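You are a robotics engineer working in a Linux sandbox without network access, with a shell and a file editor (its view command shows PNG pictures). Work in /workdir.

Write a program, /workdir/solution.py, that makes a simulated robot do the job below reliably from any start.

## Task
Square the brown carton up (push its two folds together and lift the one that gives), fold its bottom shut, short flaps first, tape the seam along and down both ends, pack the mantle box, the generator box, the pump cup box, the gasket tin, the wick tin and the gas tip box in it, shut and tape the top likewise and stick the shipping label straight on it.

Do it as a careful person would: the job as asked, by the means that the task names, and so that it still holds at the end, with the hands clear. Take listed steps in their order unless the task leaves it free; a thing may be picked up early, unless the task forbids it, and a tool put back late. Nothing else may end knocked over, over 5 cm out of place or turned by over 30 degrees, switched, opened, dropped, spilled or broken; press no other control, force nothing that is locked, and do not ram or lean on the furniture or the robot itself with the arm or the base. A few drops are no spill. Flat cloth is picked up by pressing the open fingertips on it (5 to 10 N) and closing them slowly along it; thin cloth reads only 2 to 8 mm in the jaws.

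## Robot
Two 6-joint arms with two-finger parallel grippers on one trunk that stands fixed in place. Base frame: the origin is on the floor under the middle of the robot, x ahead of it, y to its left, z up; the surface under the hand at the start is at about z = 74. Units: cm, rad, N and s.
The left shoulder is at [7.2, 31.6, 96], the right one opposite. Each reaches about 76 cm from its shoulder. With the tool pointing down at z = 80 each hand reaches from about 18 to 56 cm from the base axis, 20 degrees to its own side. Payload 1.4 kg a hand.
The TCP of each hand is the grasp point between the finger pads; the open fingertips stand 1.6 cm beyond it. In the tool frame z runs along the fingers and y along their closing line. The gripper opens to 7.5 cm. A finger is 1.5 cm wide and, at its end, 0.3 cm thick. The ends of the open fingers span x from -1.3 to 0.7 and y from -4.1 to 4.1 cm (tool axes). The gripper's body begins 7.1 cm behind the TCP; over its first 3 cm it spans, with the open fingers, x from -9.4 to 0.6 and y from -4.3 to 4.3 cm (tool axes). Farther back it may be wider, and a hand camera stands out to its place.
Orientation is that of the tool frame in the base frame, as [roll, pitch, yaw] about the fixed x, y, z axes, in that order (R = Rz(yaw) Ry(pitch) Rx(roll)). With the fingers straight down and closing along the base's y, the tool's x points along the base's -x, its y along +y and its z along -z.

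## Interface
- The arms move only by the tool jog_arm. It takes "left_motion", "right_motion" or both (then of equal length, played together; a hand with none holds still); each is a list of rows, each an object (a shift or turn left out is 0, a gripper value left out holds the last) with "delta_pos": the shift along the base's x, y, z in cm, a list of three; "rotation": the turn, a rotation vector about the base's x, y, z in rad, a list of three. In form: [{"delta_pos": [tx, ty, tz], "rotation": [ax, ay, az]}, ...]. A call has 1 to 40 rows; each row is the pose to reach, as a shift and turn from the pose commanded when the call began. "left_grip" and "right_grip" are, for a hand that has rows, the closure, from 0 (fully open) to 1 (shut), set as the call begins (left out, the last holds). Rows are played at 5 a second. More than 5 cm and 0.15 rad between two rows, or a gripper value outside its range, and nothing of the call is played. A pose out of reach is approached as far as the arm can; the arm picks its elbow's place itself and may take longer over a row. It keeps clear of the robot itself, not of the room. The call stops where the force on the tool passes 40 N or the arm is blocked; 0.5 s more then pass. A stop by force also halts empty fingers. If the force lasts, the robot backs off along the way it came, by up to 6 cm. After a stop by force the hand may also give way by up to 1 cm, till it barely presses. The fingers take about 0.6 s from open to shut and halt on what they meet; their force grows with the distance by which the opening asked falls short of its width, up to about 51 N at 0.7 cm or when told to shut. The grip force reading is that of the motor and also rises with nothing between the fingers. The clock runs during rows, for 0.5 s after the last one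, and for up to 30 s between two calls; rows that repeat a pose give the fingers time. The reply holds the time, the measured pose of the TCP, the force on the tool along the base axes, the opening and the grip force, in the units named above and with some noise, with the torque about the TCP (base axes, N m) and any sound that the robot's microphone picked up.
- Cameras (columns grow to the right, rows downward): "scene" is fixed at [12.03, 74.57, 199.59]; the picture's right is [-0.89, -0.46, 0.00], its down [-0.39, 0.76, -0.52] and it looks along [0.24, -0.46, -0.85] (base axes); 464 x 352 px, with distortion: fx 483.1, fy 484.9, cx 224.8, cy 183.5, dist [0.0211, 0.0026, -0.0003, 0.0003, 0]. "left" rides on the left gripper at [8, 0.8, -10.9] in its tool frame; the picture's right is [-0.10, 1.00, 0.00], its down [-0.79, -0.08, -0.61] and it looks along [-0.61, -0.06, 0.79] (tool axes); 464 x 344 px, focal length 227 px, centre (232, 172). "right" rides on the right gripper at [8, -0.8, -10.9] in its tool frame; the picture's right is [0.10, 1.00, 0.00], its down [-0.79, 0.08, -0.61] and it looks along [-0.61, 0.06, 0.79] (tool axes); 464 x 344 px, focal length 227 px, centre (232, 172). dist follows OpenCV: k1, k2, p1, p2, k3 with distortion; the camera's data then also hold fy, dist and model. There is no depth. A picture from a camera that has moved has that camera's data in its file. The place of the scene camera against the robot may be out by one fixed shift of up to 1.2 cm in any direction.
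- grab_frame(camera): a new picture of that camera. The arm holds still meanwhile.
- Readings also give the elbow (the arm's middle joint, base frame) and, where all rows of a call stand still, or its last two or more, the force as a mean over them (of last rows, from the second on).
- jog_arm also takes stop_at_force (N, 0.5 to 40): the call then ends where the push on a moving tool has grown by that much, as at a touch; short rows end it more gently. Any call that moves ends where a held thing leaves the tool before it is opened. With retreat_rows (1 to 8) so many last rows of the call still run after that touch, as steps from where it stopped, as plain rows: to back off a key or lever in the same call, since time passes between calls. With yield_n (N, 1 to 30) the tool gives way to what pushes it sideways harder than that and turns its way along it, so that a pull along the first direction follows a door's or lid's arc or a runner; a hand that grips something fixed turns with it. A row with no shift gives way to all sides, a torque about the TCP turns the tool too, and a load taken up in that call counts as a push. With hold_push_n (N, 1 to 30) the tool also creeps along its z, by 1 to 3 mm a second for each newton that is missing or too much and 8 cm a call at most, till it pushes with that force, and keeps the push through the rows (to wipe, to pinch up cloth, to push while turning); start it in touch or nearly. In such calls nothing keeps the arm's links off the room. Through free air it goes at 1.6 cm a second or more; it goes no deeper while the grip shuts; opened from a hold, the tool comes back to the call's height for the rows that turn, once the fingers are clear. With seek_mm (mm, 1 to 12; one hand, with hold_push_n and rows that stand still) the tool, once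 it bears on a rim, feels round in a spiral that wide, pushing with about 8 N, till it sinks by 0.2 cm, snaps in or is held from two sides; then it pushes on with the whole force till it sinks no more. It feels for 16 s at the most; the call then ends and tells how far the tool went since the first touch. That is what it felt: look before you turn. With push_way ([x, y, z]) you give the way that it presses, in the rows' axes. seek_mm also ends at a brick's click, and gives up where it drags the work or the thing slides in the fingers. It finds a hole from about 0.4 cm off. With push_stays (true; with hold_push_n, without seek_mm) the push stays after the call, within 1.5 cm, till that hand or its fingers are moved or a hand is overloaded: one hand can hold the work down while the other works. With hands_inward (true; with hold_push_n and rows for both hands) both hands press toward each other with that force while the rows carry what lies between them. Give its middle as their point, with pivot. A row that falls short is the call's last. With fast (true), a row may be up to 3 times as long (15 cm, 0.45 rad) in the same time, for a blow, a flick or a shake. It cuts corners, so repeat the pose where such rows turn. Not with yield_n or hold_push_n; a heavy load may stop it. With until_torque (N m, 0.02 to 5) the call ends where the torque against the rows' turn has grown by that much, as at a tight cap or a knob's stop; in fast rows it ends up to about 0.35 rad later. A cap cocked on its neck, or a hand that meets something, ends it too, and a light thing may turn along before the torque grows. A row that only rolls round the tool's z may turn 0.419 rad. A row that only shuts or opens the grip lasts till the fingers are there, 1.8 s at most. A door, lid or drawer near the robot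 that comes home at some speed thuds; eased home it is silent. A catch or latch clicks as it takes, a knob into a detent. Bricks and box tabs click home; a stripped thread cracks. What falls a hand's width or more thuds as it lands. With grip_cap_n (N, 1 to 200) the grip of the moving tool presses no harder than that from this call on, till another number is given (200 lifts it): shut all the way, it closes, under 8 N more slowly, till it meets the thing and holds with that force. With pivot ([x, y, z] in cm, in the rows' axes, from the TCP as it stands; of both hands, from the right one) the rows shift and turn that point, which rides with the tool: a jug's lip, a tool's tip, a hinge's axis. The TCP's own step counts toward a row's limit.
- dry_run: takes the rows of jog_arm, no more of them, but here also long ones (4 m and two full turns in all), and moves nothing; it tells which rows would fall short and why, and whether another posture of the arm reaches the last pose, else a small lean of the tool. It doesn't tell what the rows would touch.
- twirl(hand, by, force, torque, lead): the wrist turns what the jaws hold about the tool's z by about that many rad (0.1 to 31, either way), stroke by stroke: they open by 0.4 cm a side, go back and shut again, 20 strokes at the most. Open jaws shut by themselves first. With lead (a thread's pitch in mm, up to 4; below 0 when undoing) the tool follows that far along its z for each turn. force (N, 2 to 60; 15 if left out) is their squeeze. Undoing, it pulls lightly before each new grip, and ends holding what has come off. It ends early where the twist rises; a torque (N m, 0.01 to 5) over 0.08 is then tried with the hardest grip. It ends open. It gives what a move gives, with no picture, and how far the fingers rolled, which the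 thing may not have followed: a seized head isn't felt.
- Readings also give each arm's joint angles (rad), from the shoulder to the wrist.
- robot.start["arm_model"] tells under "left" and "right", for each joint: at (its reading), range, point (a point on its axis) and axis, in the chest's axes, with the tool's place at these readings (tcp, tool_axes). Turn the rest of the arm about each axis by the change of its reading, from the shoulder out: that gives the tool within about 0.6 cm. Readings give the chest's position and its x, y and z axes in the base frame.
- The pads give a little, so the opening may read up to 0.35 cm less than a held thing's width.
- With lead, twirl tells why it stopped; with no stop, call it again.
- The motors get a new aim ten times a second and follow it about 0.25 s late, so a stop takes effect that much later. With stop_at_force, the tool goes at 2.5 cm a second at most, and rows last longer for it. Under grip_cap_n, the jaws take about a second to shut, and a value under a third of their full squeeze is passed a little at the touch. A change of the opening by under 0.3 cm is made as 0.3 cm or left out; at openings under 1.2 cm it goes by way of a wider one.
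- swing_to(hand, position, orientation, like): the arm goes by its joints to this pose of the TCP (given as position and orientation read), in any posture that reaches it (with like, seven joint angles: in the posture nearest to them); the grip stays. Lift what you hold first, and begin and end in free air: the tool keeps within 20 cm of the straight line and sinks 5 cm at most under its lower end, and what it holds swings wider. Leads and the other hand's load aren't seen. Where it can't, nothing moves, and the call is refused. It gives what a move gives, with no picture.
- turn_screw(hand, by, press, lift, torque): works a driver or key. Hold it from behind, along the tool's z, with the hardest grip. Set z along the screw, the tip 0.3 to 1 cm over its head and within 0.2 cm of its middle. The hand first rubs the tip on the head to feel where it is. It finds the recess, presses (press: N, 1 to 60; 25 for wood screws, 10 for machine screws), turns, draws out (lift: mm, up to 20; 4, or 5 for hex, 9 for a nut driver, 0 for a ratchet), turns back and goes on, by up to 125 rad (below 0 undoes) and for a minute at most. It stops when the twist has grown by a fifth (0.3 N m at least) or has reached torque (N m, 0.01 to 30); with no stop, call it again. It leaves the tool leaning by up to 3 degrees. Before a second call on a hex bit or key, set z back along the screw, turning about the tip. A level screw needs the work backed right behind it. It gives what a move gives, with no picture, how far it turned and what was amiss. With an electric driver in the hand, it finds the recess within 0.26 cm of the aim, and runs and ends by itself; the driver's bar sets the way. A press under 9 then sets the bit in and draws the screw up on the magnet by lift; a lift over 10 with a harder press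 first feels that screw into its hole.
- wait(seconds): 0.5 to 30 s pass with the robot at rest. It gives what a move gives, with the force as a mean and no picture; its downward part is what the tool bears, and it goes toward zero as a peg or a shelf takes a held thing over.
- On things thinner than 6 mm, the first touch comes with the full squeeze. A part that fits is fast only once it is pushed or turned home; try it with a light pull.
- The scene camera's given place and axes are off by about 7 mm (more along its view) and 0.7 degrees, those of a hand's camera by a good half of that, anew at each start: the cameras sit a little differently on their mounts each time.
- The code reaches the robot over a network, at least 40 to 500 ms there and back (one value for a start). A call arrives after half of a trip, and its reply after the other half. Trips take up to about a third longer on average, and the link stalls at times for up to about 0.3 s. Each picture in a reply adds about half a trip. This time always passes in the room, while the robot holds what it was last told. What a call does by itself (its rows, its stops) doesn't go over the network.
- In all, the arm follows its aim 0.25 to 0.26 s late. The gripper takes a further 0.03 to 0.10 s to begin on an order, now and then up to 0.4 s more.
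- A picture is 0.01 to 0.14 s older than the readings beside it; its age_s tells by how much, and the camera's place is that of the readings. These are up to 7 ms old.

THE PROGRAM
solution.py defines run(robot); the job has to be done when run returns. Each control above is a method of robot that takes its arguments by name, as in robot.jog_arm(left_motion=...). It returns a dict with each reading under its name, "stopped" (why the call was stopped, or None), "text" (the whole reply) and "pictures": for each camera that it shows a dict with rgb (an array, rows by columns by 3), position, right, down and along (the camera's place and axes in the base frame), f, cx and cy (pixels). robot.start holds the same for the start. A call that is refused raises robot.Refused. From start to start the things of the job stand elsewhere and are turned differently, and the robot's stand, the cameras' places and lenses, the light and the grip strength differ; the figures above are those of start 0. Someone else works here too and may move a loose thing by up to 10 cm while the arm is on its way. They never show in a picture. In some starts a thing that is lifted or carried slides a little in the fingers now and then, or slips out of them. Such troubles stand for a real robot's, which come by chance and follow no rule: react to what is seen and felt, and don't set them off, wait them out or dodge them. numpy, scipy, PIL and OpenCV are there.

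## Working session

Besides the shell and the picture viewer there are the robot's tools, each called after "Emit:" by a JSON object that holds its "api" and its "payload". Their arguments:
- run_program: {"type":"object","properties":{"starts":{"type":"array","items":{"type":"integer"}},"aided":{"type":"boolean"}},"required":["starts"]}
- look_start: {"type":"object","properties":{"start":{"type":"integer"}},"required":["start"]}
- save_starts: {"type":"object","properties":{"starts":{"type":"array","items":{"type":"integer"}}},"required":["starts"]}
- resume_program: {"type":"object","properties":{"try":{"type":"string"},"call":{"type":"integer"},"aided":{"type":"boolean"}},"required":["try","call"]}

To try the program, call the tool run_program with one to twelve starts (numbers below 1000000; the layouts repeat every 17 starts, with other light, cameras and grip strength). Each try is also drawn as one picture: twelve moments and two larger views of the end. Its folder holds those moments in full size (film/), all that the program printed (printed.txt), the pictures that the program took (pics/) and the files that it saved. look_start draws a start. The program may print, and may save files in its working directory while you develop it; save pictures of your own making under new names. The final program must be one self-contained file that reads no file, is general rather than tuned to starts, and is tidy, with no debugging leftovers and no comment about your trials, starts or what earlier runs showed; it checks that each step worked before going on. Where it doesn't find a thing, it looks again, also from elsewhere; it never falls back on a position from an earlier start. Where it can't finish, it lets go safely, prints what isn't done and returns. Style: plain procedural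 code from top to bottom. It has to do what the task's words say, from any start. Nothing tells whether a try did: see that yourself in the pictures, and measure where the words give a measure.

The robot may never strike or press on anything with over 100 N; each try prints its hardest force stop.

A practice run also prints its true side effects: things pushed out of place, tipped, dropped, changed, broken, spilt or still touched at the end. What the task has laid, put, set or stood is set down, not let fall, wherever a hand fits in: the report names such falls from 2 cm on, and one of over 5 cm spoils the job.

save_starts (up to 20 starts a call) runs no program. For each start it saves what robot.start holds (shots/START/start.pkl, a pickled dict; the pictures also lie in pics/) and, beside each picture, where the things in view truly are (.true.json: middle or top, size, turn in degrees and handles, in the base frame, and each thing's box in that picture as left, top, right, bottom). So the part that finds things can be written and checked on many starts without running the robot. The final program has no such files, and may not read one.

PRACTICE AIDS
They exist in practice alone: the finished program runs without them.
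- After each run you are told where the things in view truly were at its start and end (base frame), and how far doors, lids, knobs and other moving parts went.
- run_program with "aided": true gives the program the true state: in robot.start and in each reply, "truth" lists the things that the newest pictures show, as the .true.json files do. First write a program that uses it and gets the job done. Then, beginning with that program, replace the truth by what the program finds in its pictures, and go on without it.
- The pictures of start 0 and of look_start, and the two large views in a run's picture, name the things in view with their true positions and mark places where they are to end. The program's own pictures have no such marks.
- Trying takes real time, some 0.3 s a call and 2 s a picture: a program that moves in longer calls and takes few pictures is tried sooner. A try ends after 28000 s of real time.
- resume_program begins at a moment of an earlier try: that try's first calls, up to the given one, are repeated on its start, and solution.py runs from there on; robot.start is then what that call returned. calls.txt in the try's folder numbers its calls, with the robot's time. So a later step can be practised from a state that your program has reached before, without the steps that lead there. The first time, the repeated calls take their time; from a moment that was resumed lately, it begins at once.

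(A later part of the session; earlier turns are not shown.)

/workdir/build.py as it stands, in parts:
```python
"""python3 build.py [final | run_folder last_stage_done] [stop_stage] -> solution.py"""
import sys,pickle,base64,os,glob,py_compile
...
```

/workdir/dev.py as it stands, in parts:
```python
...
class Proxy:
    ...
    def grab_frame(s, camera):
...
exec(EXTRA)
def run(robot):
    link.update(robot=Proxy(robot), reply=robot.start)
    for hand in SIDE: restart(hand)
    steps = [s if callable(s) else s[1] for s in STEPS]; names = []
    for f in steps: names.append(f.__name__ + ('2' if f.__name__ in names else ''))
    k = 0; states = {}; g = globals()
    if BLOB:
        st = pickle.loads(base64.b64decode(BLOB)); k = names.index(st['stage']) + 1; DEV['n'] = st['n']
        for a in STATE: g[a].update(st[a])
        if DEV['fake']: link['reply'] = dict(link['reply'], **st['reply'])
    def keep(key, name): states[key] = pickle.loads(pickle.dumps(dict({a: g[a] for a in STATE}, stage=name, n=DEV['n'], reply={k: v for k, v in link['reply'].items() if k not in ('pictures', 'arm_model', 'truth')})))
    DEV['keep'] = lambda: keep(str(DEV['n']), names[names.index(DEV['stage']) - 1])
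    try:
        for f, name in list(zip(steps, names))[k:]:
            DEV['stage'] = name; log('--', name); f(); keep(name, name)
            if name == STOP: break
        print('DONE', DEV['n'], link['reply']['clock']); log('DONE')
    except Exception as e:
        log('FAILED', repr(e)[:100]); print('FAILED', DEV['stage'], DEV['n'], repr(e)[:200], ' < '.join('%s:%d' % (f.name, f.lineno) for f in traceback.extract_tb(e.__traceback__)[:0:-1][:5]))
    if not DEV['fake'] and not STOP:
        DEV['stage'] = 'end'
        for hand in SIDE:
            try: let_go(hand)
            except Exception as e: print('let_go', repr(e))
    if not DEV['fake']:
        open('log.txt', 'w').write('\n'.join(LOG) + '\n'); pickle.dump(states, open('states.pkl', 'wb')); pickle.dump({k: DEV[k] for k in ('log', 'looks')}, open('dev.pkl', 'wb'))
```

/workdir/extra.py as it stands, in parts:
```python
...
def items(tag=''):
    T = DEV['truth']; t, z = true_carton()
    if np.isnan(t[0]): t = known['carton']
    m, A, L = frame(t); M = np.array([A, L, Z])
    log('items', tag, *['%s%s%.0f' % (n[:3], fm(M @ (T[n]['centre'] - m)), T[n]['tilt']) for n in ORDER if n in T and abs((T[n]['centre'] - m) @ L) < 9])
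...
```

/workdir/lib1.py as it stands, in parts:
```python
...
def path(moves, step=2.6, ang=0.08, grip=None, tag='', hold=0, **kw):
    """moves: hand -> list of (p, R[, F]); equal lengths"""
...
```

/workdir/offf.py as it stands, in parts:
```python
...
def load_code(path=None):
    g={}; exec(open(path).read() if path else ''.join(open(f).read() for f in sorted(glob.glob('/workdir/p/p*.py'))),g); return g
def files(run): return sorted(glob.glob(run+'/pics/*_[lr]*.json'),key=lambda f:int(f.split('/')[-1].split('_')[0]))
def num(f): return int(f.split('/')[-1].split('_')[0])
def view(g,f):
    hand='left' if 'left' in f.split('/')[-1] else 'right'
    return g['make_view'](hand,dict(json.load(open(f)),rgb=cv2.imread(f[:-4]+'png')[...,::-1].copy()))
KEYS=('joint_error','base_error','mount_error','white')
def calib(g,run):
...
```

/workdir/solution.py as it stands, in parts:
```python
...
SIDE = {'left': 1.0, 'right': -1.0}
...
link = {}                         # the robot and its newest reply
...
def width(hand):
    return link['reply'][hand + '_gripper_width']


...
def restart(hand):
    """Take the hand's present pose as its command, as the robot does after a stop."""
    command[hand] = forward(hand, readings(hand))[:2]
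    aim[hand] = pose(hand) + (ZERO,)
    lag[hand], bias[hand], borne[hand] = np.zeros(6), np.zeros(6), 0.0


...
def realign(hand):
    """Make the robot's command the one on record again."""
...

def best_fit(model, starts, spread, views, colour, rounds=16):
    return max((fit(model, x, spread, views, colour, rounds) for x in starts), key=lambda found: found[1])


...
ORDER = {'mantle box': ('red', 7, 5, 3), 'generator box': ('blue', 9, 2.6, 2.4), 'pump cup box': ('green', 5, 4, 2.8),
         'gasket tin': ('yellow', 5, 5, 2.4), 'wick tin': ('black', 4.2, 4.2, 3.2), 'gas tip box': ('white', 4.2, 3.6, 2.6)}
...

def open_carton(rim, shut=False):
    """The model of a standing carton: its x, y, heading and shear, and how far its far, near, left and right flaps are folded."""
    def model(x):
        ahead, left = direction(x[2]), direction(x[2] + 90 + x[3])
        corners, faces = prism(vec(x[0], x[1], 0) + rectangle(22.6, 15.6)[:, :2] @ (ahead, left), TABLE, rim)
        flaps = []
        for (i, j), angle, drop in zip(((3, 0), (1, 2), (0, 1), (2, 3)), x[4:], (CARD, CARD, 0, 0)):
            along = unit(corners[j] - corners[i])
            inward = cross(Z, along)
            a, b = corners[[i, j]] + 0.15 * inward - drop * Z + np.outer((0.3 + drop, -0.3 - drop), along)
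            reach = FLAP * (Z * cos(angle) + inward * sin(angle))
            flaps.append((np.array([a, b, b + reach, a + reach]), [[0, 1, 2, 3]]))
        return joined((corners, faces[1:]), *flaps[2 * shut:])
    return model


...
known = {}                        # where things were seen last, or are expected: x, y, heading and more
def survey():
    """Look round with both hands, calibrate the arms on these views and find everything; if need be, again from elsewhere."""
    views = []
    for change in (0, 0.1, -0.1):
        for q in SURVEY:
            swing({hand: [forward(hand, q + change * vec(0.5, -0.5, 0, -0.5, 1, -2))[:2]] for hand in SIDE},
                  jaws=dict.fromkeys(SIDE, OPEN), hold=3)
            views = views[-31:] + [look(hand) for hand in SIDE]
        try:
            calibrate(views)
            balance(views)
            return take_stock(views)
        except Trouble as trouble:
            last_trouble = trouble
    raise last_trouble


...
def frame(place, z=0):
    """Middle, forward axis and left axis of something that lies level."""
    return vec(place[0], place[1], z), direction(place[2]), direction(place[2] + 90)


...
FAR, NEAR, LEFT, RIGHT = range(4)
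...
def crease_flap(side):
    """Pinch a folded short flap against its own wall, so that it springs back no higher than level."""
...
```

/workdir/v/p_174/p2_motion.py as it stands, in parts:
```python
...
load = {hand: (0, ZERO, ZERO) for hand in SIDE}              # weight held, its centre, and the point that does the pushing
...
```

View /tmp/v175.png

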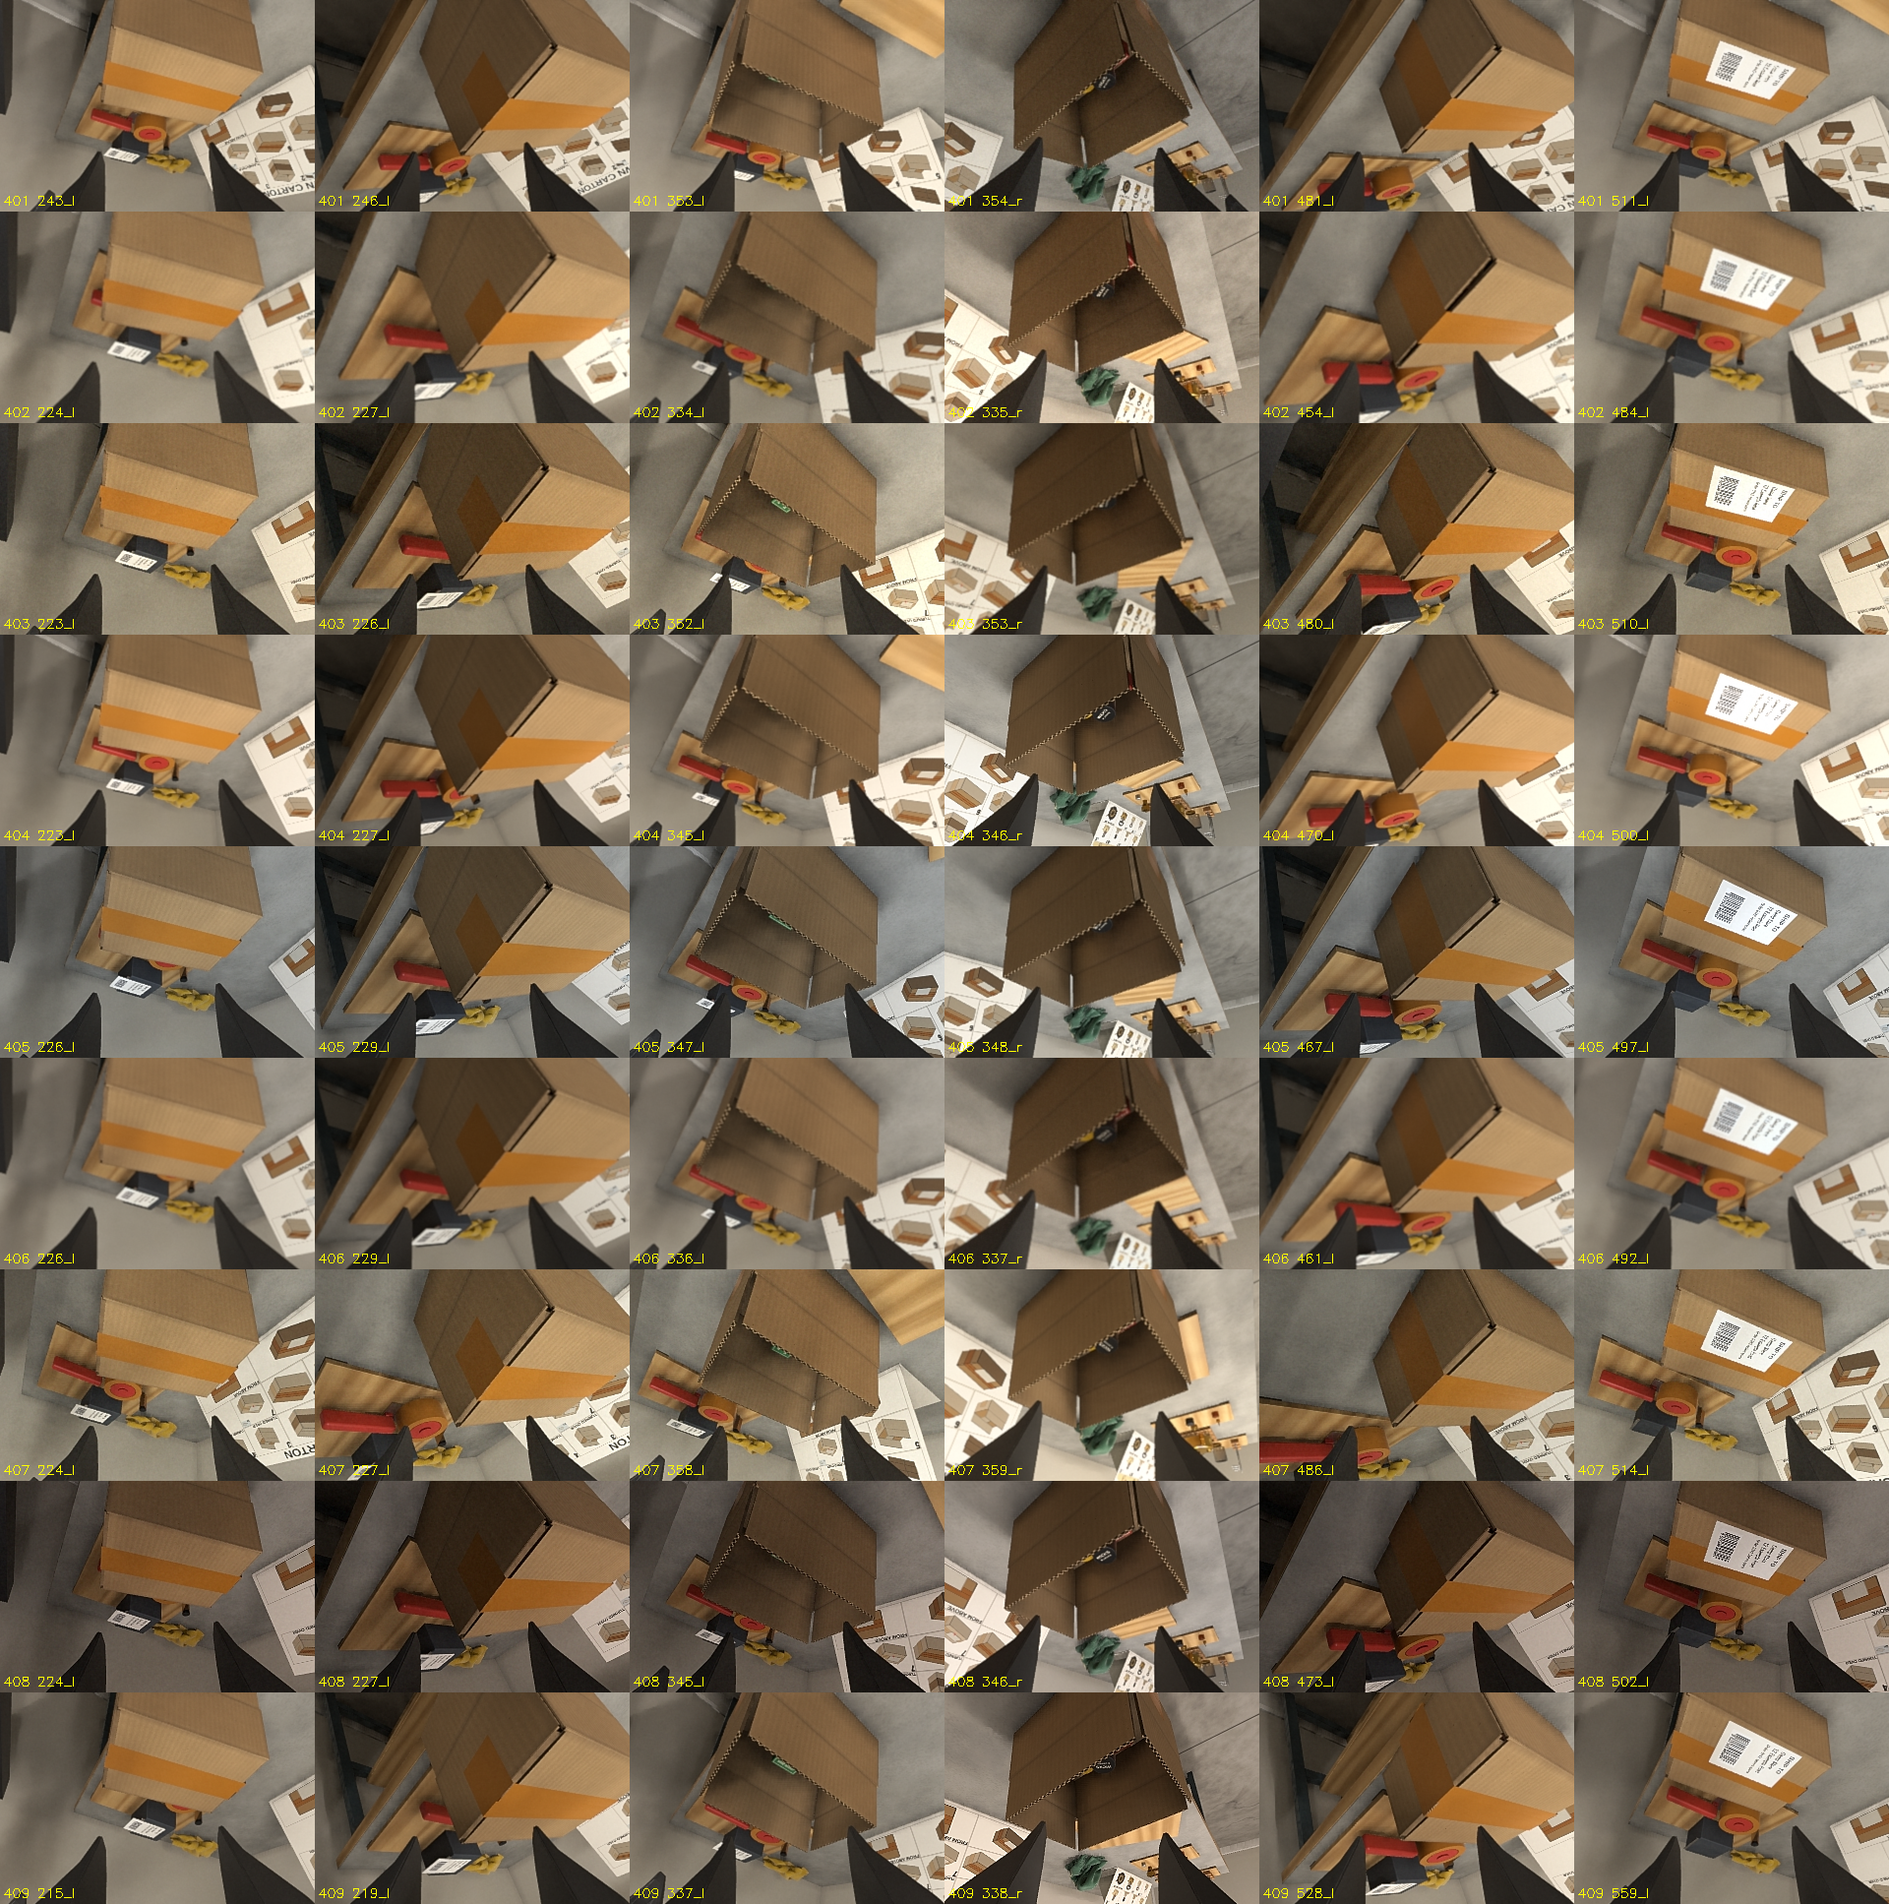

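View /tmp/s402.png

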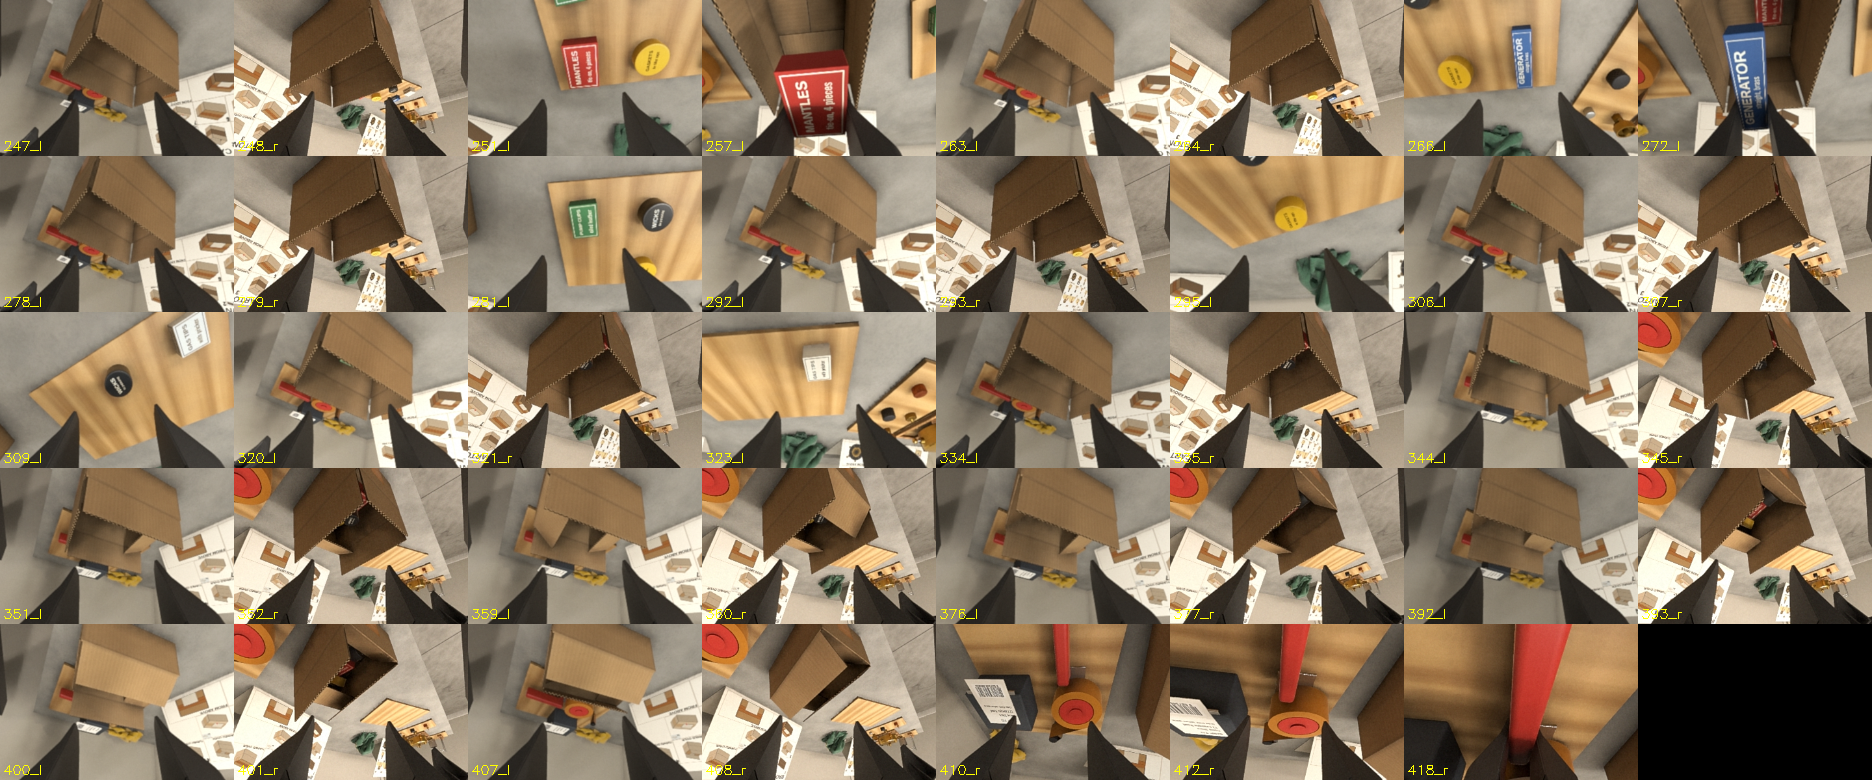

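```bash
cd /workdir && python3 - <<'EOF'
import cv2,numpy as np
r='runs/175_start402/pics/'
ims=[]
for n in ('335_right','360_right','377_right','393_right','401_right','272_left'):
    im=cv2.imread(r+n+'.png')[0:170,130:330].astype(np.float32)/255
    im=(np.clip(im*1.5,0,1)**0.7*255).astype(np.uint8); im=cv2.resize(im,None,fx=3,fy=3,interpolation=cv2.INTER_CUBIC); cv2.putText(im,n,(5,20),0,0.7,(0,255,255),2); ims.append(im)
cv2.imwrite('/tmp/z.png',np.vstack([np.hstack(ims[:3]),np.hstack(ims[3:])]))
EOF
grep -n "^ORDER" -A4 p/*.py | cut -c1-190; awk '$1>295 && $1<350 {printf "%s:%s%s ", $1,$2,($4=="grab_frame"?"G":($4=="jog_arm"?"":$4))} END{print ""}' runs/175_start402/calls.txt
```

```text
p/p5_things.py:5:ORDER = {'mantle box': ('red', 7, 5, 3), 'generator box': ('blue', 9, 2.6, 2.4), 'pump cup box': ('green', 5, 4, 2.8),
p/p5_things.py-6-         'gasket tin': ('yellow', 5, 5, 2.4), 'wick tin': ('black', 4.2, 4.2, 3.2), 'gas tip box': ('white', 4.2, 3.6, 2.6)}
p/p5_things.py:7:ORDER_BOARD, TOOL_BOARD, FLAT, LABEL = rectangle(21, 32), rectangle(35, 30), rectangle(25.1, 37), rectangle(11.4, 7.6)
p/p5_things.py-8-FEEDER_TOP, GUN_MIDDLE = 82.7, 78.1
p/p5_things.py-9-
p/p5_things.py-10-# The gun's red handle and hub as it lies, from its roller. The flat carton's short panel lies along its +y.
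p/p5_things.py-11-GUN = joined(prism(rectangle(12.6, 2.15) + vec(-22.85, 3.08, 0), 76.7, 79.5), prism(circle(7.3) + vec(-10.5, 5.86, 0), 80.45, 80.45))
296:761.1 297:764.7 298:764.8G 299:764.9G 300:769.1 301:772.1 302:780.7 303:784.1 304:787.7 305:787.7G 306:787.8G 307:791.9 308:793.9 309:799.7 310:802.7 311:806.3 312:806.3G 313:806.4G 314:810.5 315:811.8 316:814.1 317:815.3 318:817.6 319:819.0 320:821.0 321:822.6 322:824.0 323:825.7 324:827.5 325:830.5 326:831.8 327:835.4 328:835.4G 329:835.5G 330:839.6 331:840.8 332:843.1 333:844.3 334:846.5 335:847.8 336:849.8 337:851.9 338:853.3 339:855.0 340:856.8 341:859.8 342:861.4 343:865.0 344:865.0G 345:865.1G 346:869.9 347:871.8 348:879.0 349:882.4 
```

View /tmp/z.png

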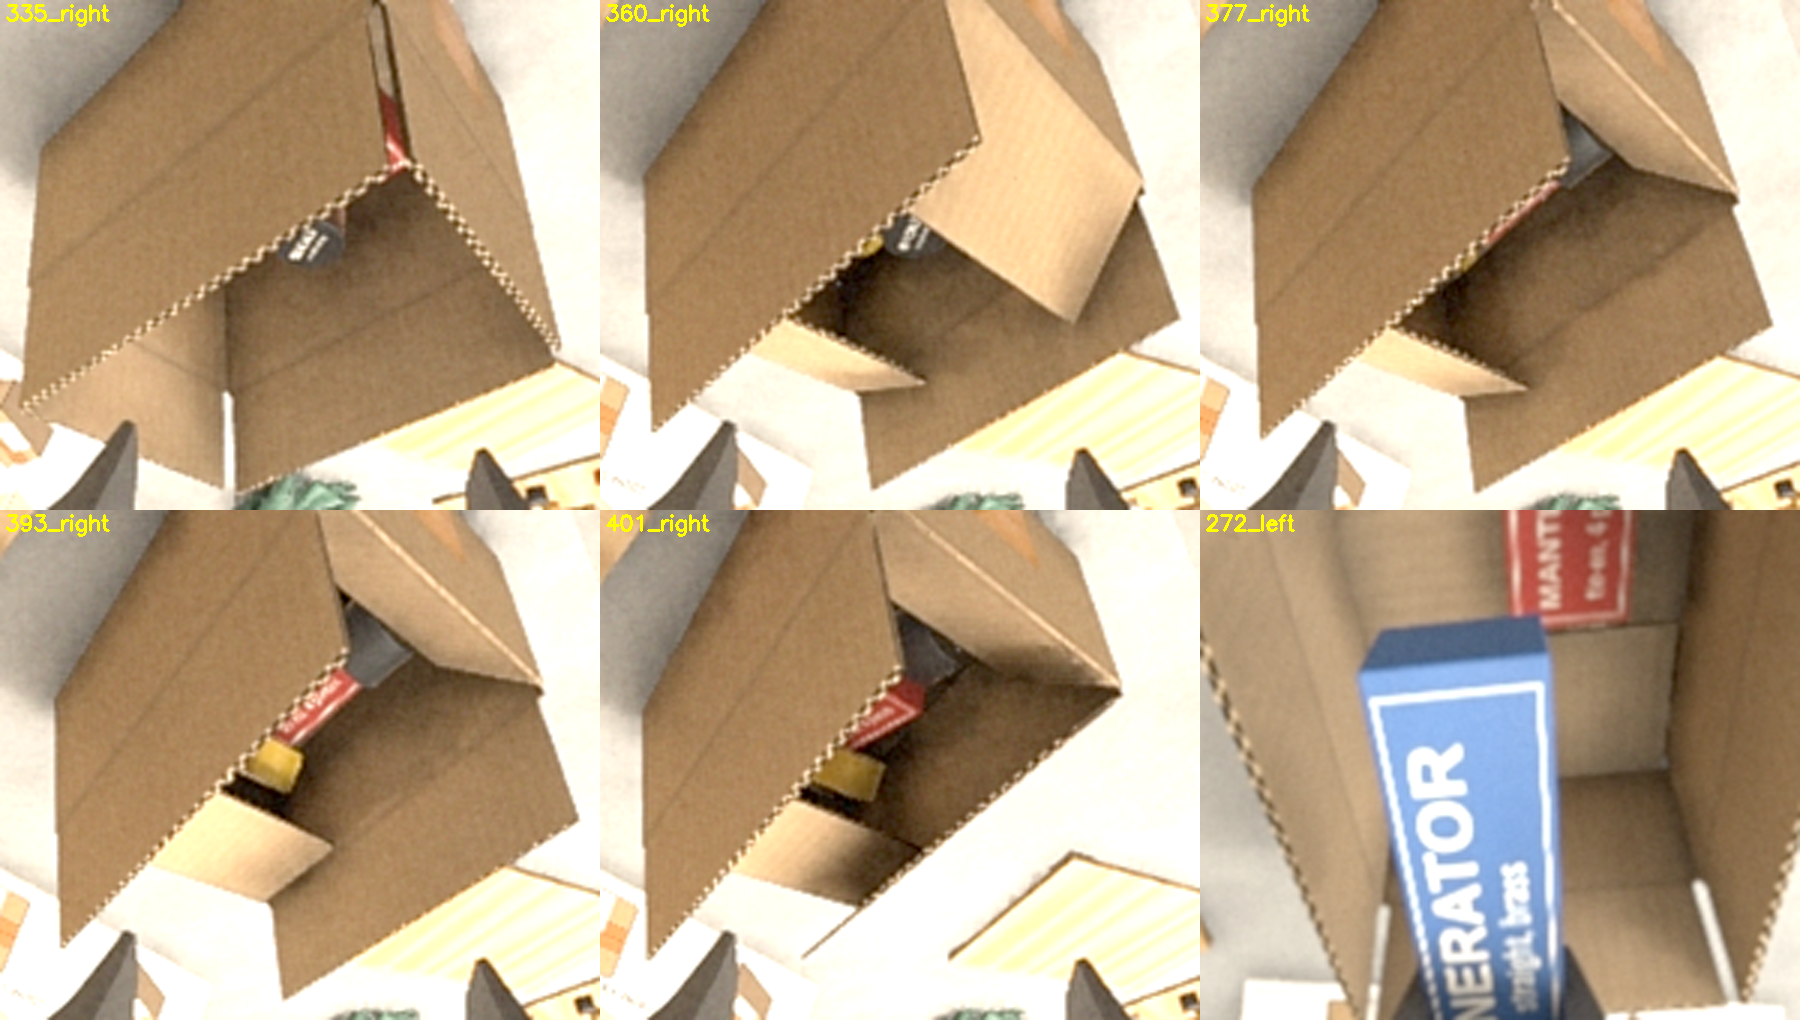

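```bash
cd /workdir && cat > mkres.py <<'EOF'
"""python3 mkres.py run pic_no rim body.py : solution.py that resumes a final run with an offline-rebuilt state"""
import sys,base64,pickle,os
from offf import *
run,n,rim,body=sys.argv[1],int(sys.argv[2]),float(sys.argv[3]),sys.argv[4]
g=load_code(); c='v/res_%s_%d.pkl'%(run.split('/')[-1],n)
if not os.path.exists(c):
    calib(g,run)
    g['take_stock']([view(g,f) for f in [f for f in files(run) if num(f)>2][:24]])
    V=[view(g,f) for f in files(run) if num(f) in (n,n+1)]
    x,s=g['best_fit'](g['open_carton'](rim),[np.r_[xx,-5,6,0,eval(sys.argv[5])] for xx in (41,44)],(2,2,4,1.5,6,6,4,4),V,'tan',24); print(x,s)
    g['known'].update(carton=x,rim=rim)
    pickle.dump({k:g[k] for k in KEYS+('known',)},open(c,'wb'))
src=''.join(open(f).read() for f in sorted(glob.glob('p/p*.py')))
src=src[:src.index('def run(robot):')]+'''
def start(robot):
    import pickle,base64
    for k,v in pickle.loads(base64.b64decode(%r)).items(): globals()[k].update(v)
    link.update(robot=robot, reply=robot.start)
    for hand in SIDE:
        restart(hand); realign(hand)
'''%base64.b64encode(open(c,'rb').read()).decode()+open(body).read()
open('solution.py','w').write(src)
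EOF
grep -n "truth" dev.py | head -8
cat > b1.py <<'EOF'

T={}
def tell(tag):
    new={}
    for c in ('right','scene'):
        for t in link['robot'].grab_frame(camera=c)['truth']: new[t['name']]=t
    T.update(new)
    def mid(t): return np.array(next(v for k,v in t.items() if k.startswith('middle')))
    m,a,l=frame(known['carton'])
    s=' '.join('%s(%.1f %.1f %.1f)'%(k[:4],(mid(t)-m)@a,(mid(t)-m)@l,mid(t)[2]) for k,t in new.items() if k in ORDER or k=='brown carton')
    f=' '.join('%s=%s'%(k[13:18],[v for kk,v in t.items() if 'turned' in kk or 'angle' in kk][:1]) for k,t in new.items() if k in ('brown carton left top flap','brown carton right top flap'))
    print(tag,s,f)

def run(robot):
    start(robot)
    global go
    tell('0'); print(T.get('brown carton left top flap'))
    plain=go
    def go(*a,**k):
        r=plain(*a,**k); tell('w%.1f'%width('right')); return r
    crease_flap(NEAR)
EOF
python3 mkres.py runs/175_start402 359 84.3 b1.py "(70,50,0,0)"
```

```text
6:DEV = {'n': 0, 'log': [], 'looks': [], 'truth': {}, 'fake': False, 'stage': ''}
14:        DEV['log'].append((DEV['n'], DEV['stage'], {k: v for k, v in r.items() if k not in ('pictures', 'arm_model', 'truth')}, now, dict(aim), [h for h in SIDE if h + '_motion' in a], dict(load), dict(borne)))
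24:        T = {o['name']: o for o in r.get('truth') or []}
25:        if DEV.get('tn') != DEV['n'] - 1: DEV['truth'] = {}
26:        DEV['tn'] = DEV['n']; DEV['truth'].update(T)
28:            DEV['looks'].append(dict(n=DEV['n'], stage=DEV['stage'], hand=camera, png=cv2.imencode('.png', r['pictures'][camera]['rgb'])[1], cam={k: v for k, v in r['pictures'][camera].items() if k != 'rgb'}, truth=T,
45:    def keep(key, name): states[key] = pickle.loads(pickle.dumps(dict({a: g[a] for a in STATE}, stage=name, n=DEV['n'], reply={k: v for k, v in link['reply'].items() if k not in ('pictures', 'arm_model', 'truth')})))
[42.  -5.   7.   0.6 65.5 50.8  2.9 -0.9] 0.2598797838014408
```

Emit:
{"api": "resume_program", "payload": {"try": "175_start402", "call": 313, "aided": true}}

```text
start 402: the program crashed; ended at 808 s after 4 calls; force stops 0; side effects: none; picture: runs/176_start402/film.png
truly, at the start (base frame, cm): brown carton middle [39.3, 12.0, 74.2], turned -90.0 degrees; mantle box middle [55.1, 34.8, 76.7], turned -161.0 degrees; brown carton inside top [34.9, 12.0, 81.8], turned -90.0 degrees; generator box middle [46.9, 54.6, 76.4], turned -161.0 degrees; pump cup box middle [45.3, 31.0, 76.6], turned -157.0 degrees; gasket tin middle [51.8, 44.7, 76.4], turned -161.0 degrees; wick tin middle [41.5, 40.8, 76.8], turned -157.0 degrees; gas tip box middle [36.6, 50.7, 76.5], turned -156.0 degrees; shipping label middle [47.4, -41.4, 82.7], turned -89.0 degrees; brown carton back bottom flap middle [30.3, -3.0, 75.1], turned to 0.0 degrees (shut 90.0, open 0.0); brown carton front bottom flap middle [30.4, 12.0, 74.2], turned to 0.0 degrees (shut 90.0, open 0.0); brown carton left bottom flap middle [30.9, 15.5, 74.8], turned to 0.0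 degrees (shut 90.0, open 0.0); brown carton back wall middle [39.2, -3.0, 75.1], turned to 178.0 degrees (shut 90.0, open 0.0); brown carton left wall middle [39.4, 15.5, 74.8], turned to 2.0 degrees (shut 90.0, open 0.0); brown carton back top flap middle [48.1, -3.1, 75.1], turned to 0.0 degrees (shut 90.0, open 0.0); brown carton front top flap middle [48.2, 11.9, 74.2], turned to 0.0 degrees (shut 90.0, open 0.0)
truly, at the end (base frame, cm): brown carton middle [41.1, 2.6, 79.2], turned 7.0 degrees; mantle box middle [38.7, -3.2, 76.2], turned -171.0 degrees; brown carton inside top [42.0, -5.0, 74.8], turned 7.0 degrees; generator box middle [39.8, -7.7, 75.8], turned -173.0 degrees; pump cup box middle [41.6, -7.6, 78.3], turned -169.0 degrees; gasket tin middle [46.4, -1.8, 75.9], turned -157.0 degrees; wick tin middle [41.7, -1.7, 79.0], turned -146.0 degrees; gas tip box middle [46.8, -7.3, 76.0], turned -173.0 degrees; shipping label middle [47.4, -41.4, 82.7], turned -89.0 degrees; brown carton front top flap middle [41.1, 2.5, 88.1], turned to 1.1 degrees (shut 90.0, open 0.0); brown carton back top flap middle [42.8, -12.6, 88.1], turned to 0.4 degrees (shut 90.0, open 0.0); brown carton left top flap middle [33.6, -6.0, 86.6], turned to 46.2 degrees (shut 90.0, open 0.0); brown carton back wall middle [42.8, -12.7, 79.2], turned to 89.9 degrees (shut 90.0, open 0.0); brown carton left wall middle [30.9, -6.3, 79.2], turned to 90.1 degrees (shut 90.0, open 0.0); brown carton right top flap middle [49.6, -4.1, 85.5], turned to 65.4 degrees (shut 90.0, open 0.0); red tape gun middle [46.8, -26.1, 78.1], turned 2.0 degrees
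truly, parts that move: brown carton back bottom flap turns from 90 (shut) to 0 (open) degrees: 0 at the start, -11.6 to 90.3 on the way, 90 at the end; brown carton front bottom flap turns from 90 (shut) to 0 (open) degrees: 0 at the start, -1.1 to 90.3 on the way, 90.1 at the end; brown carton left bottom flap turns from 90 (shut) to 0 (open) degrees: 0 at the start, 0 to 166.1 on the way, 89.8 at the end; brown carton back wall turns from 90 (shut) to 0 (open) degrees: 178 at the start, 45 to 178 on the way, 89.9 at the end; brown carton left wall turns from 90 (shut) to 0 (open) degrees: 2 at the start, 2 to 135 on the way, 90.1 at the end; brown carton back top flap turns from 90 (shut) to 0 (open) degrees: 0 at the start, -1.2 to 7.6 on the way, 0.4 at the end; brown carton front top flap turns from 90 (shut) to 0 (open) degrees: 0 at the start, -1.3 to 3.5 on the way, 1.1 at the end; brown carton left top flap turns from 90 (shut) to 0 (open) degrees: 0 at the start, -1.5 to 91.6 on the way, 46.2 at the end
Traceback (most recent call last):
  File "solution.py", line 2179, in <genexpr>
    s=' '.join('%s(%.1f %.1f %.1f)'%(k[:4],(mid(t)-m)@a,(mid(t)-m)@l,mid(t)[2]) for k,t in new.items() if k in ORDER or k=='brown carton')
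                                            ~~~^^^
  File "solution.py", line 2177, in mid
    def mid(t): return np.array(next(v for k,v in t.items() if k.startswith('middle')))
                                ~~~~^^^^^^^^^^^^^^^^^^^^^^^^^^^^^^^^^^^^^^^^^^^^^^^^^^
StopIteration

The above exception was the direct cause of the following exception:

Traceback (most recent call last):
  File "solution.py", line 2186, in run
    tell('0'); print(T.get('brown carton left top flap'))
    ~~~~^^^^^
  File "solution.py", line 2179, in tell
    s=' '.join('%s(%.1f %.1f %.1f)'%(k[:4],(mid(t)-m)@a,(mid(t)-m)@l,mid(t)[2]) for k,t in new.items() if k in ORDER or k=='brown carton')
RuntimeError: generator raised StopIteration
```

```bash
cd /workdir && cp v/final_174.py solution.py && cat runs/176_start402/printed.txt | cut -c1-420
```

```text
Traceback (most recent call last):
  File "solution.py", line 2179, in <genexpr>
    s=' '.join('%s(%.1f %.1f %.1f)'%(k[:4],(mid(t)-m)@a,(mid(t)-m)@l,mid(t)[2]) for k,t in new.items() if k in ORDER or k=='brown carton')
                                            ~~~^^^
  File "solution.py", line 2177, in mid
    def mid(t): return np.array(next(v for k,v in t.items() if k.startswith('middle')))
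                                ~~~~^^^^^^^^^^^^^^^^^^^^^^^^^^^^^^^^^^^^^^^^^^^^^^^^^^
StopIteration

The above exception was the direct cause of the following exception:

Traceback (most recent call last):
  File "solution.py", line 2186, in run
    tell('0'); print(T.get('brown carton left top flap'))
    ~~~~^^^^^
  File "solution.py", line 2179, in tell
    s=' '.join('%s(%.1f %.1f %.1f)'%(k[:4],(mid(t)-m)@a,(mid(t)-m)@l,mid(t)[2]) for k,t in new.items() if k in ORDER or k=='brown carton')
RuntimeError: generator raised StopIteration
```

```bash
cd /workdir && python3 - <<'EOF'
import json,glob
T=json.load(open(glob.glob('shots/0/pics/*scene*.true.json')[0]))
T=T if isinstance(T,list) else next(v for v in T.values() if isinstance(v,list))
for t in T:
    if t['name'] in('mantle box','brown carton left top flap'): print(t)
EOF
```

```text
{'name': 'mantle box', 'centre': [56.5, 28.7, 76.7], 'size': [7.0, 5.0, 3.0], 'yaw': 175.0, 'tilt': 0, 'foot_top_z': [75.2, 78.2], 'box': [142, 213, 173, 242]}
```

```bash
cd /workdir && cat > b1.py <<'EOF'

def tell(tag):
    new={}
    for c in ('right','scene'):
        for t in link['robot'].grab_frame(camera=c)['truth']: new[t['name']]=t
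    m,a,l=frame(known['carton'])
    s=' '.join('%s(%.1f %.1f %.1f t%d)'%(k[:4],(np.array(t['centre'])-m)@a,(np.array(t['centre'])-m)@l,t['centre'][2],t.get('tilt',0)) for k,t in sorted(new.items()) if k in ('mantle box','wick tin','pump cup box','brown carton','brown carton left top flap'))
    print(tag,s)

def run(robot):
    start(robot)
    global go
    tell('0')
    plain=go
    def go(*a,**k):
        r=plain(*a,**k); tell('w%.1f'%width('right')); return r
    crease_flap(NEAR)
EOF
python3 mkres.py runs/175_start402 359 84.3 b1.py
```

```text
(no output)
```

Emit:
{"api": "resume_program", "payload": {"try": "175_start402", "call": 313, "aided": true}}

```text
start 402: the program ran to its end; ended at 834 s after 41 calls; force stops 0; side effects: none; picture: runs/177_start402/film.png
truly, at the start (base frame, cm): brown carton middle [39.3, 12.0, 74.2], turned -90.0 degrees; mantle box middle [55.1, 34.8, 76.7], turned -161.0 degrees; brown carton inside top [34.9, 12.0, 81.8], turned -90.0 degrees; generator box middle [46.9, 54.6, 76.4], turned -161.0 degrees; pump cup box middle [45.3, 31.0, 76.6], turned -157.0 degrees; gasket tin middle [51.8, 44.7, 76.4], turned -161.0 degrees; wick tin middle [41.5, 40.8, 76.8], turned -157.0 degrees; gas tip box middle [36.6, 50.7, 76.5], turned -156.0 degrees; shipping label middle [47.4, -41.4, 82.7], turned -89.0 degrees; brown carton back bottom flap middle [30.3, -3.0, 75.1], turned to 0.0 degrees (shut 90.0, open 0.0); brown carton front bottom flap middle [30.4, 12.0, 74.2], turned to 0.0 degrees (shut 90.0, open 0.0); brown carton left bottom flap middle [30.9, 15.5, 74.8], turned to 0.0 degrees (shut 90.0, open 0.0); brown carton back wall middle [39.2, -3.0, 75.1], turned to 178.0 degrees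 (shut 90.0, open 0.0); brown carton left wall middle [39.4, 15.5, 74.8], turned to 2.0 degrees (shut 90.0, open 0.0); brown carton back top flap middle [48.1, -3.1, 75.1], turned to 0.0 degrees (shut 90.0, open 0.0); brown carton front top flap middle [48.2, 11.9, 74.2], turned to 0.0 degrees (shut 90.0, open 0.0)
truly, at the end (base frame, cm): brown carton middle [40.7, 2.5, 79.2], turned 6.0 degrees; mantle box middle [38.1, -3.4, 76.2], turned -174.0 degrees; pump cup box middle [41.1, -7.8, 78.3], turned -169.0 degrees; gasket tin middle [46.0, -1.9, 75.9], turned -158.0 degrees; wick tin middle [40.4, -2.0, 79.1], turned -154.0 degrees; gas tip box middle [46.3, -7.5, 76.0], turned -174.0 degrees; shipping label middle [47.4, -41.4, 82.7], turned -89.0 degrees; brown carton left top flap middle [34.1, -5.9, 84.5], turned to 81.6 degrees (shut 90.0, open 0.0); brown carton back top flap middle [42.2, -12.8, 88.1], turned to 0.4 degrees (shut 90.0, open 0.0); brown carton front top flap middle [40.7, 2.4, 88.1], turned to 1.0 degrees (shut 90.0, open 0.0); brown carton left wall middle [30.3, -6.3, 79.2], turned to 90.1 degrees (shut 90.0, open 0.0); brown carton back wall middle [42.2, -12.8, 79.2], turned to 89.9 degrees (shut 90.0, open 0.0); brown carton right top flap middle [49.1, -4.3, 85.5], turned to 65.3 degrees (shut 90.0, open 0.0); brown carton front bottom flap middle [41.1, -1.3, 74.2], turned to 90.0 degrees (shut 90.0, open 0.0); brown carton right wall middle [52.6, -4.0, 79.2], turned to 90.1 degrees (shut 90.0, open 0.0); brown carton right bottom flap middle [48.8, -4.4, 74.5], turned to 89.7 degrees (shut 90.0, open 0.0)
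truly, parts that move: brown carton back bottom flap turns from 90 (shut) to 0 (open) degrees: 0 at the start, 0 to 0 on the way, 0 at the end; brown carton front bottom flap turns from 90 (shut) to 0 (open) degrees: 0 at the start, 0 to 90.1 on the way, 90 at the end; brown carton left bottom flap turns from 90 (shut) to 0 (open) degrees: 0 at the start, 0 to 0 on the way, 0 at the end; brown carton back wall turns from 90 (shut) to 0 (open) degrees: 178 at the start, 89.9 to 178 on the way, 89.9 at the end; brown carton left wall turns from 90 (shut) to 0 (open) degrees: 2 at the start, 2 to 90.1 on the way, 90.1 at the end; brown carton back top flap turns from 90 (shut) to 0 (open) degrees: 0 at the start, 0 to 0.4 on the way, 0.4 at the end; brown carton front top flap turns from 90 (shut) to 0 (open) degrees: 0 at the start, 0 to 1.1 on the way, 1 at the end; brown carton left top flap turns from 90 (shut) to 0 (open) degrees: 46.2 at the start, 46.2 to 146.4 on the way, 81.6 at the end
0 brow(0.1 7.6 79.2 t90) brow(-8.4 0.0 86.6 t0) wick(0.1 3.3 79.0 t5)
w5.2 brow(0.1 7.6 79.2 t90) brow(-8.4 0.0 86.6 t0) mant(-3.0 2.2 76.2 t5) pump(-0.7 -2.5 78.3 t4) wick(0.1 3.3 79.0 t5)
w5.2 brow(0.1 7.6 79.2 t90) brow(-7.4 0.0 84.7 t0) mant(-3.0 2.2 76.2 t5) pump(-0.7 -2.5 78.3 t4) wick(0.1 3.3 79.0 t5)
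w6.4 brow(0.3 7.6 79.2 t90) brow(-7.1 -0.0 84.5 t0) wick(0.4 3.4 79.0 t5)
w6.4 brow(0.3 7.6 79.2 t90) brow(-7.6 -0.1 81.9 t0)
w4.4 brow(-0.2 7.6 79.2 t90) brow(-8.4 0.0 81.8 t0)
w4.4 brow(-0.2 7.6 79.2 t90) brow(-9.1 0.0 81.0 t0)
w3.5 brow(-0.1 7.6 79.2 t90) brow(-9.3 0.0 80.7 t0)
w4.6 brow(-0.1 7.6 79.2 t90) brow(-8.8 -0.0 81.1 t0)
w5.6 brow(-0.3 7.6 79.2 t90) brow(-8.5 0.0 81.7 t0)
w6.6 brow(-0.3 7.6 79.2 t90) brow(-8.1 0.1 82.7 t0)
w7.5 brow(-0.3 7.6 79.2 t90) brow(-7.9 0.1 84.5 t0) mant(-3.6 2.1 76.2 t5) pump(-1.2 -2.7 78.3 t4) wick(-1.2 3.2 79.1 t5)
w7.5 brow(-0.3 7.6 79.2 t90) brow(-7.9 0.1 84.5 t0) mant(-3.6 2.1 76.2 t5) pump(-1.2 -2.7 78.3 t4) wick(-1.2 3.2 79.1 t5)
```

```bash
cd /workdir && cp v/final_174.py solution.py
```

```text
(no output)
```

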